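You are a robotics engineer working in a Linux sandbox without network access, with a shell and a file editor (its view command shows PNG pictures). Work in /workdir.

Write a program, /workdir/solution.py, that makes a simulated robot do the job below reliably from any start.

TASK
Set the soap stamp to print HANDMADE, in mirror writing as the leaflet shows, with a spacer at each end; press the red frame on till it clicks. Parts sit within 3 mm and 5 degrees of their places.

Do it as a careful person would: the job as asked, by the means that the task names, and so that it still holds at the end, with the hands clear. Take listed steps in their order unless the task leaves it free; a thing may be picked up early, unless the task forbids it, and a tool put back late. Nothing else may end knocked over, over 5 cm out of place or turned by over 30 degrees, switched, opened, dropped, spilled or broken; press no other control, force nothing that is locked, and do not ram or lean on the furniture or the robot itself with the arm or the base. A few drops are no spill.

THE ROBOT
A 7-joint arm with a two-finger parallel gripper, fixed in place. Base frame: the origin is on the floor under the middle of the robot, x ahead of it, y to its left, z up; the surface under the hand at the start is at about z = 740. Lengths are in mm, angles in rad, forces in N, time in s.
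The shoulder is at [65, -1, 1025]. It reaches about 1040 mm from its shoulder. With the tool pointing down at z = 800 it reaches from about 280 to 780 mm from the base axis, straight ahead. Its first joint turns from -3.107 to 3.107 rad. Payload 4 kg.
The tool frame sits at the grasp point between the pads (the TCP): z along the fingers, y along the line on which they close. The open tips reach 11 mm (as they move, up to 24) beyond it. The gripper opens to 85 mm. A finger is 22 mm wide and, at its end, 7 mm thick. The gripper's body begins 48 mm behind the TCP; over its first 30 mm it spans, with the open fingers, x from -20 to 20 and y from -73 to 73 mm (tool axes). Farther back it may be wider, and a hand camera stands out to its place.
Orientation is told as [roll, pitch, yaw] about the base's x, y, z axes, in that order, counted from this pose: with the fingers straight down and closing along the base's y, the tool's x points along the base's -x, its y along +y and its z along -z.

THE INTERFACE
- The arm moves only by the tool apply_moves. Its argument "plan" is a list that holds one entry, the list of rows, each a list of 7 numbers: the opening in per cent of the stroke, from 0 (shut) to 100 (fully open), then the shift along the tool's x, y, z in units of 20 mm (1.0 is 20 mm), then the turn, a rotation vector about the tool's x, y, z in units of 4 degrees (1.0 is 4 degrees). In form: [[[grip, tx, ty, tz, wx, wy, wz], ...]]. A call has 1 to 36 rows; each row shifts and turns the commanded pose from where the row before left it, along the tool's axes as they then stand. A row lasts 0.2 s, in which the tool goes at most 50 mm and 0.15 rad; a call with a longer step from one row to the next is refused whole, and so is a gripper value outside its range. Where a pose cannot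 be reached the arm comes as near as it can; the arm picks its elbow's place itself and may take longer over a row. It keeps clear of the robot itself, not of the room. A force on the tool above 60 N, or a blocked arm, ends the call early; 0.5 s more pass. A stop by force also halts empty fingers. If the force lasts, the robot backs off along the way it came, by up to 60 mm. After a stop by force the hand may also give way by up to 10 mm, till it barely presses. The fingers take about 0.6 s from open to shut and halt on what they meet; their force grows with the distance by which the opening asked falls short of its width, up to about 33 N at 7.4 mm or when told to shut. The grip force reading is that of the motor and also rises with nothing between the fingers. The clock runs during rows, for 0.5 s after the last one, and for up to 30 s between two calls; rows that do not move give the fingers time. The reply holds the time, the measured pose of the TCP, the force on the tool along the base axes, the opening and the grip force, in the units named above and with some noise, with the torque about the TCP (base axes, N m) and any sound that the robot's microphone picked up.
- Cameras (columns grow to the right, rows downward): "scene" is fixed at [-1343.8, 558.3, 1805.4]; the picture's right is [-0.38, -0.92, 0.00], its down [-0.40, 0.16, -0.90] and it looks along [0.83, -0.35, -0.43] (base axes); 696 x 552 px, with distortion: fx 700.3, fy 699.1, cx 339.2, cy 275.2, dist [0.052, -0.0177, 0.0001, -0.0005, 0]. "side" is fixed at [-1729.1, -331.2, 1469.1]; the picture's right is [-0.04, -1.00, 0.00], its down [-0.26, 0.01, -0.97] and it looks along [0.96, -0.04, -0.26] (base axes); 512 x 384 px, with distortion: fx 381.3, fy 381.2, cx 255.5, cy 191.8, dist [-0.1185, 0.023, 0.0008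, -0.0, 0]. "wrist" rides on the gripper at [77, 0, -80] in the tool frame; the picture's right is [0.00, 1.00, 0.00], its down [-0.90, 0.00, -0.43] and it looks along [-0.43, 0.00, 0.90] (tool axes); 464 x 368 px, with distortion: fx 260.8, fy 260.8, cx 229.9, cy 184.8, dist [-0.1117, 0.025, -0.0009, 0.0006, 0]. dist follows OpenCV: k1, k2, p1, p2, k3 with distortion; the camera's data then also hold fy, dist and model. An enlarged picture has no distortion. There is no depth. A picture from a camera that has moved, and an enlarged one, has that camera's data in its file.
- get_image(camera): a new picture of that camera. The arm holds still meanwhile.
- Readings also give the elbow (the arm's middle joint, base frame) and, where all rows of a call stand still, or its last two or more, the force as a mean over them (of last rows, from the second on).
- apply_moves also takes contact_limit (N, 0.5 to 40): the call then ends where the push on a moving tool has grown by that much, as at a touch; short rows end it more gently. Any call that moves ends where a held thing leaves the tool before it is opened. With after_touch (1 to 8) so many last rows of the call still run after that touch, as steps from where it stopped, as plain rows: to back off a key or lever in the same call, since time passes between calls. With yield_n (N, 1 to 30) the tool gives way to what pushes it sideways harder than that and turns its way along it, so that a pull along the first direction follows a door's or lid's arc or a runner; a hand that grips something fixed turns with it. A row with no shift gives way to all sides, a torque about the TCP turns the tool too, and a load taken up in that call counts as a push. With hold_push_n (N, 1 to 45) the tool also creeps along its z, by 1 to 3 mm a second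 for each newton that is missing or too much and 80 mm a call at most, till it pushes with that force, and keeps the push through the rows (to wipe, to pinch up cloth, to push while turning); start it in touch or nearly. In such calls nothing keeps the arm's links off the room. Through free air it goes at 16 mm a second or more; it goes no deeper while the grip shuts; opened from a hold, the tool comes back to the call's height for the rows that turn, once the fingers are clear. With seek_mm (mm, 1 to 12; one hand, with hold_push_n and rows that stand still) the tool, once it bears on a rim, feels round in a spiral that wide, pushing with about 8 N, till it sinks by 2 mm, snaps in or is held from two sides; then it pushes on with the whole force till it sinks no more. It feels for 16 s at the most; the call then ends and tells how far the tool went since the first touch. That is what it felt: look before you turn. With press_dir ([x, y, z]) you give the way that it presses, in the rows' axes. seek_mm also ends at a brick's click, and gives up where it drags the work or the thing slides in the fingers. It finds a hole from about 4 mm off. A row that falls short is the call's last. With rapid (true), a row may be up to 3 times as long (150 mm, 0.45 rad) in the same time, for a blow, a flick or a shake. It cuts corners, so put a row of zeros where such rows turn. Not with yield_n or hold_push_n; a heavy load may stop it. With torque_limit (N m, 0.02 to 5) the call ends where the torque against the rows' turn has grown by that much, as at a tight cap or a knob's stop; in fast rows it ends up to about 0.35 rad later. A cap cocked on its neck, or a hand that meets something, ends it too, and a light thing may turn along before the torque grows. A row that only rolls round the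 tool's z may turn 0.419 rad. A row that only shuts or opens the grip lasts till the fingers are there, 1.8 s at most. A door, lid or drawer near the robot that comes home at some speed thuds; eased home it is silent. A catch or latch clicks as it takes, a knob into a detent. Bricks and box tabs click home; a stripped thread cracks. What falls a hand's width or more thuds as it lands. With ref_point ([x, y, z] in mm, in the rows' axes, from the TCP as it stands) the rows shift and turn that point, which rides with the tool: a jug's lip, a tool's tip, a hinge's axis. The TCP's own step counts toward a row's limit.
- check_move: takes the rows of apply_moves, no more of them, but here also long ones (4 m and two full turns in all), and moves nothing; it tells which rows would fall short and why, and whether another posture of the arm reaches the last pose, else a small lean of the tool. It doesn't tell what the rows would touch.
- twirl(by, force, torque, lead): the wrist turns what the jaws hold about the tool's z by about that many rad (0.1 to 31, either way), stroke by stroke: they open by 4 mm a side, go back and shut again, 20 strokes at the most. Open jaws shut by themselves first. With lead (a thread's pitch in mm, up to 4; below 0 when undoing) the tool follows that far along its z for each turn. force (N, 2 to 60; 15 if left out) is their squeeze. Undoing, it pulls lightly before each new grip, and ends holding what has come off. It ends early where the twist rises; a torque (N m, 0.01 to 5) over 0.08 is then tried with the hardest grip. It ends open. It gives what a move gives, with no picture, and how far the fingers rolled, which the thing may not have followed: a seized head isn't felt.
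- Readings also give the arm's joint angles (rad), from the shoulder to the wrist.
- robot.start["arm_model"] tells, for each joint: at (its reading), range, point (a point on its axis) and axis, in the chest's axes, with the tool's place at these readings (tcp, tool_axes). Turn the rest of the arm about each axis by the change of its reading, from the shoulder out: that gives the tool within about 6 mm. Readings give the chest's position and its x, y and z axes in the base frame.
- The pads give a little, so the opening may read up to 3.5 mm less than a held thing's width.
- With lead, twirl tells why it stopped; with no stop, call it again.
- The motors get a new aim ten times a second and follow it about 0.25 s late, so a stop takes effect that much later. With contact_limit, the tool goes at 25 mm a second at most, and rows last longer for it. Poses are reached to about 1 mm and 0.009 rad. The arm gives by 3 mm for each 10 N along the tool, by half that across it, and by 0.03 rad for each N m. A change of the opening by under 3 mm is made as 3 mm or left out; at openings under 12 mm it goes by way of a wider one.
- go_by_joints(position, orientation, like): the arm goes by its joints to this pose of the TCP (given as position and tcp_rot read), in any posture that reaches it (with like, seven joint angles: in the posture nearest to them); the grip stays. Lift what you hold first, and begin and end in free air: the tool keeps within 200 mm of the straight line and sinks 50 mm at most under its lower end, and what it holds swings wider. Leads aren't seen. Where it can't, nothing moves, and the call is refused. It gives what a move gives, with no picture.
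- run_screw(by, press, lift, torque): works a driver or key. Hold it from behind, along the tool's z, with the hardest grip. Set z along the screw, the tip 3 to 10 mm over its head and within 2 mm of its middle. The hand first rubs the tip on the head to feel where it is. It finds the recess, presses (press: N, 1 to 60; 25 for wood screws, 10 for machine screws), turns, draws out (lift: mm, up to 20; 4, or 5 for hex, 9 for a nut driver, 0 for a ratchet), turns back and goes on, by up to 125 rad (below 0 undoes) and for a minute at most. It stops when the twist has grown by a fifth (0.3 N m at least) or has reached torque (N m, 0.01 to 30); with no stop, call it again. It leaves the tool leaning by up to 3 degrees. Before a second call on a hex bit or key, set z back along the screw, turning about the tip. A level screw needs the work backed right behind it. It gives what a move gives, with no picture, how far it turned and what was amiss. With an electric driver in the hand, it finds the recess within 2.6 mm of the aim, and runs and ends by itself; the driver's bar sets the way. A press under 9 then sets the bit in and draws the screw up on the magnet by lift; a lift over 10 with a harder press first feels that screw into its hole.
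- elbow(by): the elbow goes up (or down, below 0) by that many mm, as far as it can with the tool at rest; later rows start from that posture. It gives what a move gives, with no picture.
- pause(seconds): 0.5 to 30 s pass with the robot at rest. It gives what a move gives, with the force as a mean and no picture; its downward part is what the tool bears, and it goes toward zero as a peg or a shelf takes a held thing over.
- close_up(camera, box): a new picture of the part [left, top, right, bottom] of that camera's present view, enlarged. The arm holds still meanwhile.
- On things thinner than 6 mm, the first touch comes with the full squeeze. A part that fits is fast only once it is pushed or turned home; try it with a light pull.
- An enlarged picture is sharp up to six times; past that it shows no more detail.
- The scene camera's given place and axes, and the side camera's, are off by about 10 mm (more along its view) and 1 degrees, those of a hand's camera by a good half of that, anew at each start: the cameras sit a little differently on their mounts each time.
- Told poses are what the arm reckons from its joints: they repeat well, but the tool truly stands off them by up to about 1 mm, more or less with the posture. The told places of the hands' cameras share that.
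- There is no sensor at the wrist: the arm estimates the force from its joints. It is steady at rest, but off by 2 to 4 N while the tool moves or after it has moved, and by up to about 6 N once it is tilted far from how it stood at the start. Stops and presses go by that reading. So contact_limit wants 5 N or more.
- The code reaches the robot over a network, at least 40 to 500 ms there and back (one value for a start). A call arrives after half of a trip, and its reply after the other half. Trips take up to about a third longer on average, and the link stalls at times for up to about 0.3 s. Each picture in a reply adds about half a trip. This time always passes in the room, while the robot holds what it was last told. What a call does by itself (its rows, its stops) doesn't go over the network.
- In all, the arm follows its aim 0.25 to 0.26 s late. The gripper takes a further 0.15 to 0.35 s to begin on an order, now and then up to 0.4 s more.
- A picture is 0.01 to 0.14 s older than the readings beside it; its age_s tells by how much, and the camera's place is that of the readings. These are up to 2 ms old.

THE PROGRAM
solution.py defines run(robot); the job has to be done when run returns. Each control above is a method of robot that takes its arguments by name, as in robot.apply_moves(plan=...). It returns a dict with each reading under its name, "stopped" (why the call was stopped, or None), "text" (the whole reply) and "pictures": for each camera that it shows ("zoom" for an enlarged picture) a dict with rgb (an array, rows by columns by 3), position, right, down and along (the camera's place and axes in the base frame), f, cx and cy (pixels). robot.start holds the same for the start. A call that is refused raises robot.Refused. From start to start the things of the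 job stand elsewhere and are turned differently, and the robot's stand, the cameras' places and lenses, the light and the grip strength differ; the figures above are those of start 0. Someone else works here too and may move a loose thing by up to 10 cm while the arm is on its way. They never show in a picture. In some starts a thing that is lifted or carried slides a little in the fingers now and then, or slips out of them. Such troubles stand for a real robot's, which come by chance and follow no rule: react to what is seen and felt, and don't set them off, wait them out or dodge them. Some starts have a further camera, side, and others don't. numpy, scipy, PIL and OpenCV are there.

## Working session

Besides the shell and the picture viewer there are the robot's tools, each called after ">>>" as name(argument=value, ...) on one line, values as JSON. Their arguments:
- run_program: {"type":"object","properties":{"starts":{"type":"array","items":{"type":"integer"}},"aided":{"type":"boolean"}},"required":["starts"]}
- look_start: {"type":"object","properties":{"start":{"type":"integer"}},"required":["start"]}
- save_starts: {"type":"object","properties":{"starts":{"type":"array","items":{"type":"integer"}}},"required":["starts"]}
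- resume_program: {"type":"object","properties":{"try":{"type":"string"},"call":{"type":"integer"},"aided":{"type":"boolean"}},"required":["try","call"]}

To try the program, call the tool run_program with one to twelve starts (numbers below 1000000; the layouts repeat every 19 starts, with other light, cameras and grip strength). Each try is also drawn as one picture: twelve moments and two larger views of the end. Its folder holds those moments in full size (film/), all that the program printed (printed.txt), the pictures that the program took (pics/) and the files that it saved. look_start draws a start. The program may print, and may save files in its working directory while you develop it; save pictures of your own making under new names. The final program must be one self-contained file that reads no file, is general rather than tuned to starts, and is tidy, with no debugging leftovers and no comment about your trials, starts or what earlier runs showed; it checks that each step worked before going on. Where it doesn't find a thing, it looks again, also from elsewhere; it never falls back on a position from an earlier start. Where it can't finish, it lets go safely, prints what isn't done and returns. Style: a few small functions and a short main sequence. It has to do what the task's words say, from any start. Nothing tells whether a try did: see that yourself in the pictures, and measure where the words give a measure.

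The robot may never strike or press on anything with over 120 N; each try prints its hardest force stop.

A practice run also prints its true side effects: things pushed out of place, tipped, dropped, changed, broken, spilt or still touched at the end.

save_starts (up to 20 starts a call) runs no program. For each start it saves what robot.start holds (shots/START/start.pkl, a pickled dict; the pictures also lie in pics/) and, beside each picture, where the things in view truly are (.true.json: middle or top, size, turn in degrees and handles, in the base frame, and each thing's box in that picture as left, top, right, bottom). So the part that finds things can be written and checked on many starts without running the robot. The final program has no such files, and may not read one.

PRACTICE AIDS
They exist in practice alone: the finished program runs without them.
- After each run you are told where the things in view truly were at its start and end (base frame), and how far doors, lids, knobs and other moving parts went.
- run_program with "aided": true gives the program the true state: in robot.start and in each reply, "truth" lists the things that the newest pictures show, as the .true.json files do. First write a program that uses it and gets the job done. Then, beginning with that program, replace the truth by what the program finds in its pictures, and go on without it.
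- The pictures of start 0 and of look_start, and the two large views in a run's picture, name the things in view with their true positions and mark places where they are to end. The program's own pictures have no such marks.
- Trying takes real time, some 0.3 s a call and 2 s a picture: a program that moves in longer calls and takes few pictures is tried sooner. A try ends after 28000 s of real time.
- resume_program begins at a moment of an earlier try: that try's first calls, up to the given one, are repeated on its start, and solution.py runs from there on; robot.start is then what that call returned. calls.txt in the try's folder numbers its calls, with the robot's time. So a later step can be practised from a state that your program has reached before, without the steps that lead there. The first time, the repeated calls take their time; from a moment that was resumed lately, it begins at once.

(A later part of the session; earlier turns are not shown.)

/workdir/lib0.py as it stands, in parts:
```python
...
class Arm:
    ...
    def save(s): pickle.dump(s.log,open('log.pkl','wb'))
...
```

>>> run_program(starts=[125,126,127,128,129,130,131,132,133,134,135,136])

```text
start 125: the program ran to its end; ended at 765 s after 406 calls; force stops 0; side effects: none; picture: runs/039_start125/film.png
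truly, at the start (base frame, mm): steel stamp block middle [530.0, 426.0, 755.0], turned -35.0 degrees; letter e block middle [698.0, 281.0, 756.0], turned -44.0 degrees; letter d block middle [660.0, 242.0, 756.0], turned -44.0 degrees; letter a block middle [721.0, 184.0, 756.0], turned -44.0 degrees; letter m block middle [637.0, 340.0, 756.0], turned -44.0 degrees; letter d block middle [758.0, 223.0, 756.0], turned -44.0 degrees; letter n block middle [600.0, 301.0, 756.0], turned -44.0 degrees; letter a block middle [728.0, 252.0, 756.0], turned -44.0 degrees; letter h block middle [690.0, 213.0, 756.0], turned -44.0 degrees; blank spacer middle [304.0, 551.0, 755.0], turned -8.0 degrees; blank spacer middle [363.0, 542.0, 755.0], turned -8.0 degrees; red keeper frame middle [341.0, 601.0, 749.0], turned -8.0 degrees; letter t block middle [630.0, 272.0, 756.0], turned -44.0 degrees
truly, at the end (base frame, mm): steel stamp block middle [530.0, 426.0, 755.0], turned -35.0 degrees; letter e block middle [496.0, 449.0, 766.0], turned -34.0 degrees; letter d block middle [506.0, 442.0, 766.0], turned -34.0 degrees; letter a block middle [555.0, 408.0, 766.0], turned -35.0 degrees; letter m block middle [526.0, 429.0, 766.0], turned -34.0 degrees; letter d block middle [536.0, 422.0, 766.0], turned -35.0 degrees; letter n block middle [545.0, 415.0, 766.0], turned -35.0 degrees; letter a block middle [516.0, 435.0, 766.0], turned -34.0 degrees; letter h block middle [565.0, 402.0, 766.0], turned -35.0 degrees; blank spacer middle [575.0, 395.0, 765.0], turned -35.0 degrees; blank spacer middle [487.0, 456.0, 765.0], turned -34.0 degrees; red keeper frame middle [530.0, 426.0, 769.0], turned -35.0 degrees; letter l block middle [667.0, 310.0, 756.0], turned -44.0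 degrees; letter t block middle [630.0, 272.0, 756.0], turned -44.0 degrees; type tray middle [679.0, 262.0, 745.0], turned -44.0 degrees; frame tray middle [339.0, 583.0, 745.0], turned -8.0 degrees

start 126: the program ran to its end; ended at 549 s after 401 calls; force stops 0; side effects: none; picture: runs/039_start126/film.png
truly, at the start (base frame, mm): steel stamp block middle [459.0, 481.0, 755.0], turned -173.0 degrees; letter e block middle [653.0, 315.0, 756.0], turned -50.0 degrees; letter d block middle [612.0, 280.0, 756.0], turned -50.0 degrees; letter a block middle [666.0, 216.0, 756.0], turned -50.0 degrees; letter m block middle [599.0, 379.0, 756.0], turned -50.0 degrees; letter d block middle [708.0, 251.0, 756.0], turned -50.0 degrees; letter n block middle [558.0, 344.0, 756.0], turned -50.0 degrees; letter a block middle [680.0, 283.0, 756.0], turned -50.0 degrees; letter h block middle [639.0, 248.0, 756.0], turned -50.0 degrees; blank spacer middle [279.0, 629.0, 755.0], turned -16.0 degrees; blank spacer middle [337.0, 612.0, 755.0], turned -16.0 degrees; red keeper frame middle [323.0, 673.0, 749.0], turned -16.0 degrees; frame tray middle [316.0, 649.0, 745.0], turned -16.0 degrees
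truly, at the end (base frame, mm): steel stamp block middle [459.0, 481.0, 755.0], turned -173.0 degrees; letter e block middle [418.0, 475.0, 766.0], turned 7.0 degrees; letter d block middle [430.0, 477.0, 766.0], turned 7.0 degrees; letter a block middle [489.0, 484.0, 766.0], turned 7.0 degrees; letter m block middle [453.0, 480.0, 766.0], turned 7.0 degrees; letter d block middle [465.0, 481.0, 766.0], turned 7.0 degrees; letter n block middle [477.0, 482.0, 766.0], turned 7.0 degrees; letter a block middle [442.0, 478.0, 766.0], turned 7.0 degrees; letter h block middle [500.0, 485.0, 766.0], turned 7.0 degrees; blank spacer middle [513.0, 487.0, 765.0], turned 7.0 degrees; blank spacer middle [406.0, 474.0, 765.0], turned 7.0 degrees; red keeper frame middle [459.0, 481.0, 769.0], turned 7.0 degrees; letter t block middle [585.0, 312.0, 756.0], turned -50.0 degrees; letter l block middle [626.0, 347.0, 756.0], turned -50.0 degrees; frame tray middle [316.0, 649.0, 745.0], turned -16.0 degrees; type tray middle [633.0, 298.0, 745.0], turned -50.0 degrees

start 127: the program ran to its end; ended at 673 s after 401 calls; force stops 0; side effects: none; picture: runs/039_start127/film.png
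truly, at the start (base frame, mm): steel stamp block middle [517.0, 452.0, 755.0], turned 95.0 degrees; letter e block middle [695.0, 278.0, 756.0], turned -52.0 degrees; letter d block middle [652.0, 245.0, 756.0], turned -52.0 degrees; letter a block middle [703.0, 179.0, 756.0], turned -52.0 degrees; letter m block middle [643.0, 345.0, 756.0], turned -52.0 degrees; letter d block middle [746.0, 212.0, 756.0], turned -52.0 degrees; letter n block middle [601.0, 312.0, 756.0], turned -52.0 degrees; letter a block middle [720.0, 245.0, 756.0], turned -52.0 degrees; letter h block middle [678.0, 212.0, 756.0], turned -52.0 degrees; blank spacer middle [324.0, 583.0, 755.0], turned -44.0 degrees; blank spacer middle [368.0, 541.0, 755.0], turned -44.0 degrees; red keeper frame middle [384.0, 602.0, 749.0], turned -44.0 degrees; letter t block middle [626.0, 278.0, 756.0], turned -52.0 degrees; frame tray middle [367.0, 584.0, 745.0], turned -44.0 degrees; letter l block middle [669.0, 311.0, 756.0], turned -52.0 degrees; type tray middle [673.0, 262.0, 745.0], turned -52.0 degrees
truly, at the end (base frame, mm): steel stamp block middle [517.0, 453.0, 755.0], turned 95.0 degrees; letter e block middle [514.0, 495.0, 766.0], turned -86.0 degrees; letter d block middle [515.0, 483.0, 766.0], turned -86.0 degrees; letter a block middle [520.0, 424.0, 766.0], turned -86.0 degrees; letter m block middle [517.0, 459.0, 766.0], turned -86.0 degrees; letter d block middle [518.0, 447.0, 766.0], turned -86.0 degrees; letter n block middle [519.0, 436.0, 766.0], turned -86.0 degrees; letter a block middle [516.0, 471.0, 766.0], turned -86.0 degrees; letter h block middle [521.0, 412.0, 766.0], turned -86.0 degrees; blank spacer middle [522.0, 398.0, 765.0], turned -87.0 degrees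; blank spacer middle [513.0, 507.0, 765.0], turned -86.0 degrees; red keeper frame middle [517.0, 453.0, 769.0], turned -85.0 degrees; letter t block middle [626.0, 278.0, 756.0], turned -52.0 degrees; letter l block middle [669.0, 311.0, 756.0], turned -52.0 degrees; frame tray middle [367.0, 584.0, 745.0], turned -44.0 degrees; type tray middle [673.0, 262.0, 745.0], turned -52.0 degrees

start 128: the program ran to its end; ended at 588 s after 418 calls; force stops 0; side effects: none; picture: runs/039_start128/film.png
truly, at the start (base frame, mm): steel stamp block middle [417.0, 472.0, 755.0], turned -134.0 degrees; letter e block middle [564.0, 283.0, 756.0], turned -45.0 degrees; letter d block middle [526.0, 244.0, 756.0], turned -45.0 degrees; letter a block middle [585.0, 185.0, 756.0], turned -45.0 degrees; letter m block middle [505.0, 342.0, 756.0], turned -45.0 degrees; letter d block middle [623.0, 223.0, 756.0], turned -45.0 degrees; letter n block middle [466.0, 304.0, 756.0], turned -45.0 degrees; letter a block middle [594.0, 253.0, 756.0], turned -45.0 degrees; letter h block middle [555.0, 215.0, 756.0], turned -45.0 degrees; blank spacer middle [188.0, 652.0, 755.0], turned -59.0 degrees; blank spacer middle [219.0, 601.0, 755.0], turned -59.0 degrees; red keeper frame middle [251.0, 655.0, 749.0], turned -59.0 degrees; frame tray middle [229.0, 642.0, 745.0], turned -59.0 degrees
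truly, at the end (base frame, mm): steel stamp block middle [418.0, 472.0, 755.0], turned -134.0 degrees; letter e block middle [447.0, 502.0, 766.0], turned -134.0 degrees; letter d block middle [439.0, 493.0, 766.0], turned -134.0 degrees; letter a block middle [398.0, 451.0, 766.0], turned -134.0 degrees; letter m block middle [422.0, 477.0, 766.0], turned -134.0 degrees; letter d block middle [414.0, 468.0, 766.0], turned -134.0 degrees; letter n block middle [406.0, 460.0, 766.0], turned -134.0 degrees; letter a block middle [431.0, 485.0, 766.0], turned -134.0 degrees; letter h block middle [389.0, 442.0, 766.0], turned -134.0 degrees; blank spacer middle [380.0, 433.0, 765.0], turned -134.0 degrees; blank spacer middle [455.0, 511.0, 765.0], turned -134.0 degrees; red keeper frame middle [418.0, 472.0, 769.0], turned -134.0 degrees; letter l block middle [534.0, 312.0, 756.0], turned -45.0 degrees; letter t block middle [496.0, 274.0, 756.0], turned -45.0 degrees; leaflet middle [631.0, 637.0, 873.0], turned -30.0 degrees; type tray middle [545.0, 263.0, 745.0], turned -45.0 degrees
Trying again: the spacer is not where it was

start 129: the program ran to its end; ended at 637 s after 401 calls; force stops 0; side effects: none; picture: runs/039_start129/film.png
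truly, at the start (base frame, mm): steel stamp block middle [498.0, 414.0, 755.0], turned -53.0 degrees; letter e block middle [660.0, 253.0, 756.0], turned -45.0 degrees; letter d block middle [622.0, 215.0, 756.0], turned -45.0 degrees; letter a block middle [682.0, 156.0, 756.0], turned -45.0 degrees; letter m block middle [601.0, 313.0, 756.0], turned -45.0 degrees; letter d block middle [720.0, 194.0, 756.0], turned -45.0 degrees; letter n block middle [563.0, 274.0, 756.0], turned -45.0 degrees; letter a block middle [690.0, 223.0, 756.0], turned -45.0 degrees; letter h block middle [652.0, 185.0, 756.0], turned -45.0 degrees; blank spacer middle [256.0, 545.0, 755.0], turned -49.0 degrees; blank spacer middle [295.0, 500.0, 755.0], turned -49.0 degrees; red keeper frame middle [317.0, 558.0, 749.0], turned -49.0 degrees; letter t block middle [593.0, 245.0, 756.0], turned -45.0 degrees; type tray middle [641.0, 234.0, 745.0], turned -45.0 degrees; letter l block middle [631.0, 283.0, 756.0], turned -45.0 degrees
truly, at the end (base frame, mm): steel stamp block middle [498.0, 414.0, 755.0], turned -53.0 degrees; letter e block middle [473.0, 447.0, 766.0], turned -53.0 degrees; letter d block middle [481.0, 438.0, 766.0], turned -53.0 degrees; letter a block middle [516.0, 390.0, 766.0], turned -53.0 degrees; letter m block middle [495.0, 419.0, 766.0], turned -53.0 degrees; letter d block middle [502.0, 410.0, 766.0], turned -53.0 degrees; letter n block middle [509.0, 400.0, 766.0], turned -53.0 degrees; letter a block middle [488.0, 428.0, 766.0], turned -53.0 degrees; letter h block middle [523.0, 381.0, 766.0], turned -53.0 degrees; blank spacer middle [530.0, 371.0, 765.0], turned -53.0 degrees; blank spacer middle [466.0, 457.0, 765.0], turned -53.0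 degrees; red keeper frame middle [498.0, 414.0, 769.0], turned -53.0 degrees; letter l block middle [631.0, 283.0, 756.0], turned -45.0 degrees; letter t block middle [593.0, 245.0, 756.0], turned -45.0 degrees; type tray middle [641.0, 234.0, 745.0], turned -45.0 degrees; frame tray middle [298.0, 542.0, 745.0], turned -49.0 degrees

start 130: the program ran to its end; ended at 543 s after 401 calls; force stops 0; side effects: none; picture: runs/039_start130/film.png
truly, at the start (base frame, mm): steel stamp block middle [394.0, 432.0, 755.0], turned -60.0 degrees; letter e block middle [554.0, 288.0, 756.0], turned -45.0 degrees; letter d block middle [516.0, 250.0, 756.0], turned -45.0 degrees; letter a block middle [576.0, 191.0, 756.0], turned -45.0 degrees; letter m block middle [495.0, 348.0, 756.0], turned -45.0 degrees; letter d block middle [614.0, 229.0, 756.0], turned -45.0 degrees; letter n block middle [457.0, 310.0, 756.0], turned -45.0 degrees; letter a block middle [584.0, 259.0, 756.0], turned -45.0 degrees; letter h block middle [546.0, 221.0, 756.0], turned -45.0 degrees; blank spacer middle [206.0, 606.0, 755.0], turned -23.0 degrees; blank spacer middle [261.0, 582.0, 755.0], turned -23.0 degrees; red keeper frame middle [255.0, 645.0, 749.0], turned -23.0 degrees; letter t block middle [486.0, 280.0, 756.0], turned -45.0 degrees; type tray middle [535.0, 269.0, 745.0], turned -45.0 degrees; letter l block middle [525.0, 318.0, 756.0], turned -45.0 degrees; wing nut middle [750.0, 185.0, 758.0], turned -135.0 degrees
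truly, at the end (base frame, mm): steel stamp block middle [394.0, 432.0, 755.0], turned -60.0 degrees; letter e block middle [373.0, 468.0, 766.0], turned -60.0 degrees; letter d block middle [379.0, 457.0, 766.0], turned -60.0 degrees; letter a block middle [409.0, 406.0, 766.0], turned -60.0 degrees; letter m block middle [391.0, 437.0, 766.0], turned -60.0 degrees; letter d block middle [397.0, 427.0, 766.0], turned -60.0 degrees; letter n block middle [403.0, 416.0, 766.0], turned -60.0 degrees; letter a block middle [385.0, 447.0, 766.0], turned -60.0 degrees; letter h block middle [415.0, 396.0, 766.0], turned -60.0 degrees; blank spacer middle [421.0, 386.0, 765.0], turned -60.0 degrees; blank spacer middle [367.0, 478.0, 765.0], turned -60.0 degrees; red keeper frame middle [394.0, 432.0, 769.0], turned -60.0 degrees; letter l block middle [525.0, 318.0, 756.0], turned -45.0 degrees; letter t block middle [486.0, 280.0, 756.0], turned -45.0 degrees; type tray middle [535.0, 269.0, 745.0], turned -45.0 degrees; frame tray middle [244.0, 620.0, 745.0], turned -23.0 degrees

start 131: the program ran to its end; ended at 558 s after 398 calls; force stops 0; side effects: none; picture: runs/039_start131/film.png
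truly, at the start (base frame, mm): steel stamp block middle [546.0, 324.0, 755.0], turned -38.0 degrees; letter e block middle [732.0, 174.0, 756.0], turned -53.0 degrees; letter d block middle [689.0, 141.0, 756.0], turned -53.0 degrees; letter a block middle [740.0, 75.0, 756.0], turned -53.0 degrees; letter m block middle [681.0, 241.0, 756.0], turned -53.0 degrees; letter d block middle [783.0, 107.0, 756.0], turned -53.0 degrees; letter n block middle [638.0, 208.0, 756.0], turned -53.0 degrees; letter a block middle [758.0, 141.0, 756.0], turned -53.0 degrees; letter h block middle [715.0, 108.0, 756.0], turned -53.0 degrees; blank spacer middle [332.0, 538.0, 755.0], turned -53.0 degrees; blank spacer middle [368.0, 490.0, 755.0], turned -53.0 degrees; red keeper frame middle [394.0, 547.0, 749.0], turned -53.0 degrees; frame tray middle [374.0, 532.0, 745.0], turned -53.0 degrees; washcloth middle [218.0, 666.0, 761.0], its own corners [[291.0, 659.0, 743.0], [186.0, 640.0, 743.0], [88.0, 698.0, 749.0], [304.0, 758.0, 745.0]], 40% lying open
truly, at the end (base frame, mm): steel stamp block middle [546.0, 325.0, 755.0], turned -38.0 degrees; letter e block middle [513.0, 350.0, 766.0], turned -38.0 degrees; letter d block middle [522.0, 343.0, 766.0], turned -38.0 degrees; letter a block middle [569.0, 306.0, 766.0], turned -38.0 degrees; letter m block middle [541.0, 329.0, 766.0], turned -38.0 degrees; letter d block middle [550.0, 321.0, 766.0], turned -38.0 degrees; letter n block middle [559.0, 314.0, 766.0], turned -38.0 degrees; letter a block middle [532.0, 336.0, 766.0], turned -38.0 degrees; letter h block middle [578.0, 299.0, 766.0], turned -38.0 degrees; blank spacer middle [588.0, 292.0, 765.0], turned -38.0 degrees; blank spacer middle [503.0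, 357.0, 765.0], turned -38.0 degrees; red keeper frame middle [546.0, 325.0, 769.0], turned -38.0 degrees; letter t block middle [664.0, 175.0, 756.0], turned -53.0 degrees; letter l block middle [707.0, 208.0, 756.0], turned -53.0 degrees; type tray middle [711.0, 158.0, 745.0], turned -53.0 degrees; frame tray middle [374.0, 532.0, 745.0], turned -53.0 degrees

start 132: the program ran to its end; ended at 705 s after 403 calls; force stops 0; side effects: none; picture: runs/039_start132/film.png
truly, at the start (base frame, mm): steel stamp block middle [446.0, 373.0, 755.0], turned 85.0 degrees; letter e block middle [623.0, 208.0, 756.0], turned -54.0 degrees; letter d block middle [580.0, 176.0, 756.0], turned -54.0 degrees; letter a block middle [630.0, 109.0, 756.0], turned -54.0 degrees; letter m block middle [573.0, 276.0, 756.0], turned -54.0 degrees; letter d block middle [673.0, 141.0, 756.0], turned -54.0 degrees; letter n block middle [530.0, 244.0, 756.0], turned -54.0 degrees; letter a block middle [648.0, 174.0, 756.0], turned -54.0 degrees; letter h block middle [605.0, 142.0, 756.0], turned -54.0 degrees; blank spacer middle [245.0, 571.0, 755.0], turned -40.0 degrees; blank spacer middle [291.0, 532.0, 755.0], turned -40.0 degrees; red keeper frame middle [303.0, 594.0, 749.0], turned -40.0 degrees; letter t block middle [555.0, 210.0, 756.0], turned -54.0 degrees; type tray middle [601.0, 192.0, 745.0], turned -54.0 degrees; letter l block middle [598.0, 242.0, 756.0], turned -54.0 degrees
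truly, at the end (base frame, mm): steel stamp block middle [446.0, 373.0, 755.0], turned 85.0 degrees; letter e block middle [450.0, 415.0, 766.0], turned -95.0 degrees; letter d block middle [449.0, 403.0, 766.0], turned -95.0 degrees; letter a block middle [444.0, 344.0, 766.0], turned -95.0 degrees; letter m block middle [447.0, 379.0, 766.0], turned -95.0 degrees; letter d block middle [446.0, 368.0, 766.0], turned -95.0 degrees; letter n block middle [445.0, 356.0, 766.0], turned -95.0 degrees; letter a block middle [448.0, 391.0, 766.0], turned -95.0 degrees; letter h block middle [442.0, 332.0, 766.0], turned -95.0 degrees; blank spacer middle [441.0, 319.0, 765.0], turned -96.0 degrees; blank spacer middle [451.0, 427.0, 765.0], turned -95.0 degrees; red keeper frame middle [446.0, 373.0, 769.0], turned -96.0 degrees; letter t block middle [555.0, 210.0, 756.0], turned -54.0 degrees; letter l block middle [598.0, 242.0, 756.0], turned -54.0 degrees; type tray middle [601.0, 192.0, 745.0], turned -54.0 degrees; leaflet middle [589.0, 625.0, 873.0], turned -58.0 degrees

start 133: the program ran to its end; ended at 610 s after 419 calls; force stops 0; side effects: none; picture: runs/039_start133/film.png
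truly, at the start (base frame, mm): steel stamp block middle [389.0, 411.0, 755.0], turned 54.0 degrees; letter e block middle [568.0, 228.0, 756.0], turned -34.0 degrees; letter d block middle [538.0, 183.0, 756.0], turned -34.0 degrees; letter a block middle [608.0, 136.0, 756.0], turned -34.0 degrees; letter m block middle [499.0, 274.0, 756.0], turned -34.0 degrees; letter d block middle [638.0, 181.0, 756.0], turned -34.0 degrees; letter n block middle [469.0, 230.0, 756.0], turned -34.0 degrees; letter a block middle [603.0, 204.0, 756.0], turned -34.0 degrees; letter h block middle [573.0, 159.0, 756.0], turned -34.0 degrees; blank spacer middle [167.0, 492.0, 755.0], turned -50.0 degrees; blank spacer middle [206.0, 446.0, 755.0], turned -50.0 degrees; red keeper frame middle [228.0, 505.0, 749.0], turned -50.0 degrees; letter t block middle [503.0, 206.0, 756.0], turned -34.0 degrees; type tray middle [553.0, 205.0, 745.0], turned -34.0 degrees; letter l block middle [534.0, 251.0, 756.0], turned -34.0 degrees; wing nut middle [750.0, 114.0, 758.0], turned -135.0 degrees
truly, at the end (base frame, mm): steel stamp block middle [389.0, 411.0, 755.0], turned 54.0 degrees; letter e block middle [414.0, 445.0, 766.0], turned -126.0 degrees; letter d block middle [407.0, 435.0, 766.0], turned -126.0 degrees; letter a block middle [372.0, 387.0, 766.0], turned -126.0 degrees; letter m block middle [393.0, 416.0, 766.0], turned -126.0 degrees; letter d block middle [386.0, 406.0, 766.0], turned -126.0 degrees; letter n block middle [379.0, 397.0, 766.0], turned -126.0 degrees; letter a block middle [400.0, 425.0, 766.0], turned -126.0 degrees; letter h block middle [365.0, 378.0, 766.0], turned -126.0 degrees; blank spacer middle [358.0, 368.0, 765.0], turned -126.0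 degrees; blank spacer middle [421.0, 454.0, 765.0], turned -126.0 degrees; red keeper frame middle [389.0, 411.0, 769.0], turned -126.0 degrees; frame tray middle [209.0, 489.0, 745.0], turned -50.0 degrees; leaflet middle [558.0, 587.0, 873.0], turned -38.0 degrees; letter l block middle [534.0, 251.0, 756.0], turned -34.0 degrees; letter t block middle [503.0, 206.0, 756.0], turned -34.0 degrees
Trying again: the spacer is not where it was

start 134: the program ran to its end; ended at 911 s after 495 calls; force stops 0; side effects: none; picture: runs/039_start134/film.png
truly, at the start (base frame, mm): steel stamp block middle [518.0, 280.0, 755.0], turned 123.0 degrees; letter e block middle [696.0, 129.0, 756.0], turned -49.0 degrees; letter d block middle [655.0, 94.0, 756.0], turned -49.0 degrees; letter a block middle [710.0, 30.0, 756.0], turned -49.0 degrees; letter m block middle [641.0, 193.0, 756.0], turned -49.0 degrees; letter d block middle [751.0, 65.0, 756.0], turned -49.0 degrees; letter n block middle [600.0, 157.0, 756.0], turned -49.0 degrees; letter a block middle [723.0, 97.0, 756.0], turned -49.0 degrees; letter h block middle [682.0, 62.0, 756.0], turned -49.0 degrees; blank spacer middle [341.0, 457.0, 755.0], turned -34.0 degrees; blank spacer middle [391.0, 424.0, 755.0], turned -34.0 degrees; red keeper frame middle [396.0, 487.0, 749.0], turned -34.0 degrees; letter t block middle [628.0, 126.0, 756.0], turned -49.0 degrees; letter l block middle [669.0, 161.0, 756.0], turned -49.0 degrees; type tray middle [675.0, 111.0, 745.0], turned -49.0 degrees
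truly, at the end (base frame, mm): steel stamp block middle [518.0, 280.0, 755.0], turned 123.0 degrees; letter e block middle [495.0, 315.0, 766.0], turned -57.0 degrees; letter d block middle [502.0, 305.0, 766.0], turned -57.0 degrees; letter a block middle [534.0, 256.0, 766.0], turned -57.0 degrees; letter m block middle [514.0, 285.0, 766.0], turned -57.0 degrees; letter d block middle [521.0, 276.0, 766.0], turned -57.0 degrees; letter n block middle [527.0, 266.0, 766.0], turned 123.0 degrees; letter a block middle [508.0, 295.0, 766.0], turned -57.0 degrees; letter h block middle [540.0, 246.0, 766.0], turned -57.0 degrees; blank spacer middle [547.0, 235.0, 765.0], turned -57.0 degrees; blank spacer middle [489.0, 325.0, 765.0], turned -57.0 degrees; red keeper frame middle [518.0, 280.0, 769.0], turned -57.0 degrees; letter t block middle [628.0, 126.0, 756.0], turned -49.0 degrees; letter l block middle [668.0, 161.0, 756.0], turned -49.0 degrees; frame tray middle [382.0, 466.0, 745.0], turned -34.0 degrees; type tray middle [675.0, 111.0, 745.0], turned -49.0 degrees
Trying again: a part slipped out of the fingers

start 135: the program ran to its end; ended at 723 s after 418 calls; force stops 0; side effects: none; picture: runs/039_start135/film.png
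truly, at the start (base frame, mm): steel stamp block middle [486.0, 402.0, 755.0], turned 48.0 degrees; letter e block middle [660.0, 253.0, 756.0], turned -45.0 degrees; letter d block middle [622.0, 215.0, 756.0], turned -45.0 degrees; letter a block middle [682.0, 156.0, 756.0], turned -45.0 degrees; letter m block middle [601.0, 313.0, 756.0], turned -45.0 degrees; letter d block middle [720.0, 194.0, 756.0], turned -45.0 degrees; letter n block middle [563.0, 274.0, 756.0], turned -45.0 degrees; letter a block middle [690.0, 223.0, 756.0], turned -45.0 degrees; letter h block middle [652.0, 185.0, 756.0], turned -45.0 degrees; blank spacer middle [257.0, 534.0, 755.0], turned -50.0 degrees; blank spacer middle [295.0, 487.0, 755.0], turned -50.0 degrees; red keeper frame middle [318.0, 546.0, 749.0], turned -50.0 degrees; letter t block middle [593.0, 245.0, 756.0], turned -45.0 degrees
truly, at the end (base frame, mm): steel stamp block middle [487.0, 404.0, 755.0], turned 48.0 degrees; letter e block middle [515.0, 435.0, 766.0], turned -132.0 degrees; letter d block middle [507.0, 426.0, 766.0], turned -132.0 degrees; letter a block middle [468.0, 381.0, 766.0], turned -132.0 degrees; letter m block middle [491.0, 408.0, 766.0], turned -132.0 degrees; letter d block middle [484.0, 399.0, 766.0], turned -132.0 degrees; letter n block middle [476.0, 390.0, 766.0], turned -132.0 degrees; letter a block middle [499.0, 417.0, 766.0], turned -132.0 degrees; letter h block middle [460.0, 373.0, 766.0], turned -132.0 degrees; blank spacer middle [452.0, 363.0, 765.0], turned -132.0 degrees; blank spacer middle [523.0, 444.0, 765.0], turned -132.0 degrees; red keeper frame middle [487.0, 404.0, 769.0], turned -131.0 degrees; letter l block middle [631.0, 283.0, 756.0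], turned -45.0 degrees; letter t block middle [593.0, 245.0, 756.0], turned -45.0 degrees; frame tray middle [299.0, 530.0, 745.0], turned -50.0 degrees; type tray middle [641.0, 234.0, 745.0], turned -45.0 degrees
Trying again: the spacer is not where it was

start 136: the program ran to its end; ended at 568 s after 404 calls; force stops 0; side effects: none; picture: runs/039_start136/film.png
truly, at the start (base frame, mm): steel stamp block middle [515.0, 426.0, 755.0], turned 120.0 degrees; letter e block middle [674.0, 251.0, 756.0], turned -45.0 degrees; letter d block middle [636.0, 212.0, 756.0], turned -45.0 degrees; letter a block middle [696.0, 153.0, 756.0], turned -45.0 degrees; letter m block middle [615.0, 310.0, 756.0], turned -45.0 degrees; letter d block middle [734.0, 191.0, 756.0], turned -45.0 degrees; letter n block middle [577.0, 272.0, 756.0], turned -45.0 degrees; letter a block middle [704.0, 221.0, 756.0], turned -45.0 degrees; letter h block middle [666.0, 183.0, 756.0], turned -45.0 degrees; blank spacer middle [230.0, 560.0, 755.0], turned -44.0 degrees; blank spacer middle [273.0, 518.0, 755.0], turned -44.0 degrees; red keeper frame middle [290.0, 579.0, 749.0], turned -44.0 degrees; letter t block middle [607.0, 242.0, 756.0], turned -45.0 degrees; type tray middle [655.0, 231.0, 745.0], turned -45.0 degrees
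truly, at the end (base frame, mm): steel stamp block middle [515.0, 426.0, 755.0], turned 120.0 degrees; letter e block middle [496.0, 461.0, 766.0], turned -60.0 degrees; letter d block middle [501.0, 451.0, 766.0], turned -60.0 degrees; letter a block middle [531.0, 400.0, 766.0], turned -60.0 degrees; letter m block middle [513.0, 430.0, 766.0], turned -60.0 degrees; letter d block middle [519.0, 420.0, 766.0], turned -60.0 degrees; letter n block middle [525.0, 410.0, 766.0], turned -60.0 degrees; letter a block middle [507.0, 441.0, 766.0], turned -60.0 degrees; letter h block middle [537.0, 389.0, 766.0], turned -60.0 degrees; blank spacer middle [543.0, 379.0, 765.0], turned -61.0 degrees; blank spacer middle [490.0, 472.0, 765.0], turned -60.0 degrees; red keeper frame middle [515.0, 426.0, 769.0], turned -60.0 degrees; letter l block middle [645.0, 280.0, 756.0], turned -45.0 degrees; letter t block middle [607.0, 242.0, 756.0], turned -45.0 degrees; leaflet middle [702.0, 609.0, 873.0], turned -47.0 degrees; type tray middle [655.0, 231.0, 745.0], turned -45.0 degrees
```

```bash
cd /workdir; python3 - <<'EOF'
from PIL import Image
import glob
ims = []
for s in range(125, 137):
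    im = Image.open(f"runs/039_start{s}/film.png"); w, h = im.size
    ims.append(im.crop((708, 600, 1212, 1000)).resize((428, 340)))
W = Image.new("RGB", (428 * 4, 340 * 3))
for i, im in enumerate(ims): W.paste(im, (428 * (i % 4), 340 * (i // 4)))
W.save("v/ends.png")
EOF
for s in 125 126 127 128 129 130 131 132 133 134 135 136; do echo -n "$s: "; grep -aic "snap\|click" runs/039_start$s/calls.txt; done; head -5 runs/039_start134/calls.txt | cut -c1-200; tail -8 runs/039_start134/calls.txt | cut -c1-200
```

```text
125: 0
126: 0
127: 0
128: 0
129: 0
130: 0
131: 0
132: 0
133: 0
134: 0
135: 0
136: 0
1 1.1 s apply_moves
2 5.2 s go_by_joints
3 7.7 s apply_moves
4 8.1 s close_up
5 9.2 s close_up
488 901.5 s apply_moves
489 902.7 s apply_moves
490 903.9 s apply_moves
491 905.1 s apply_moves
492 906.3 s apply_moves
493 907.5 s apply_moves
494 909.1 s apply_moves
495 911.4 s apply_moves
```

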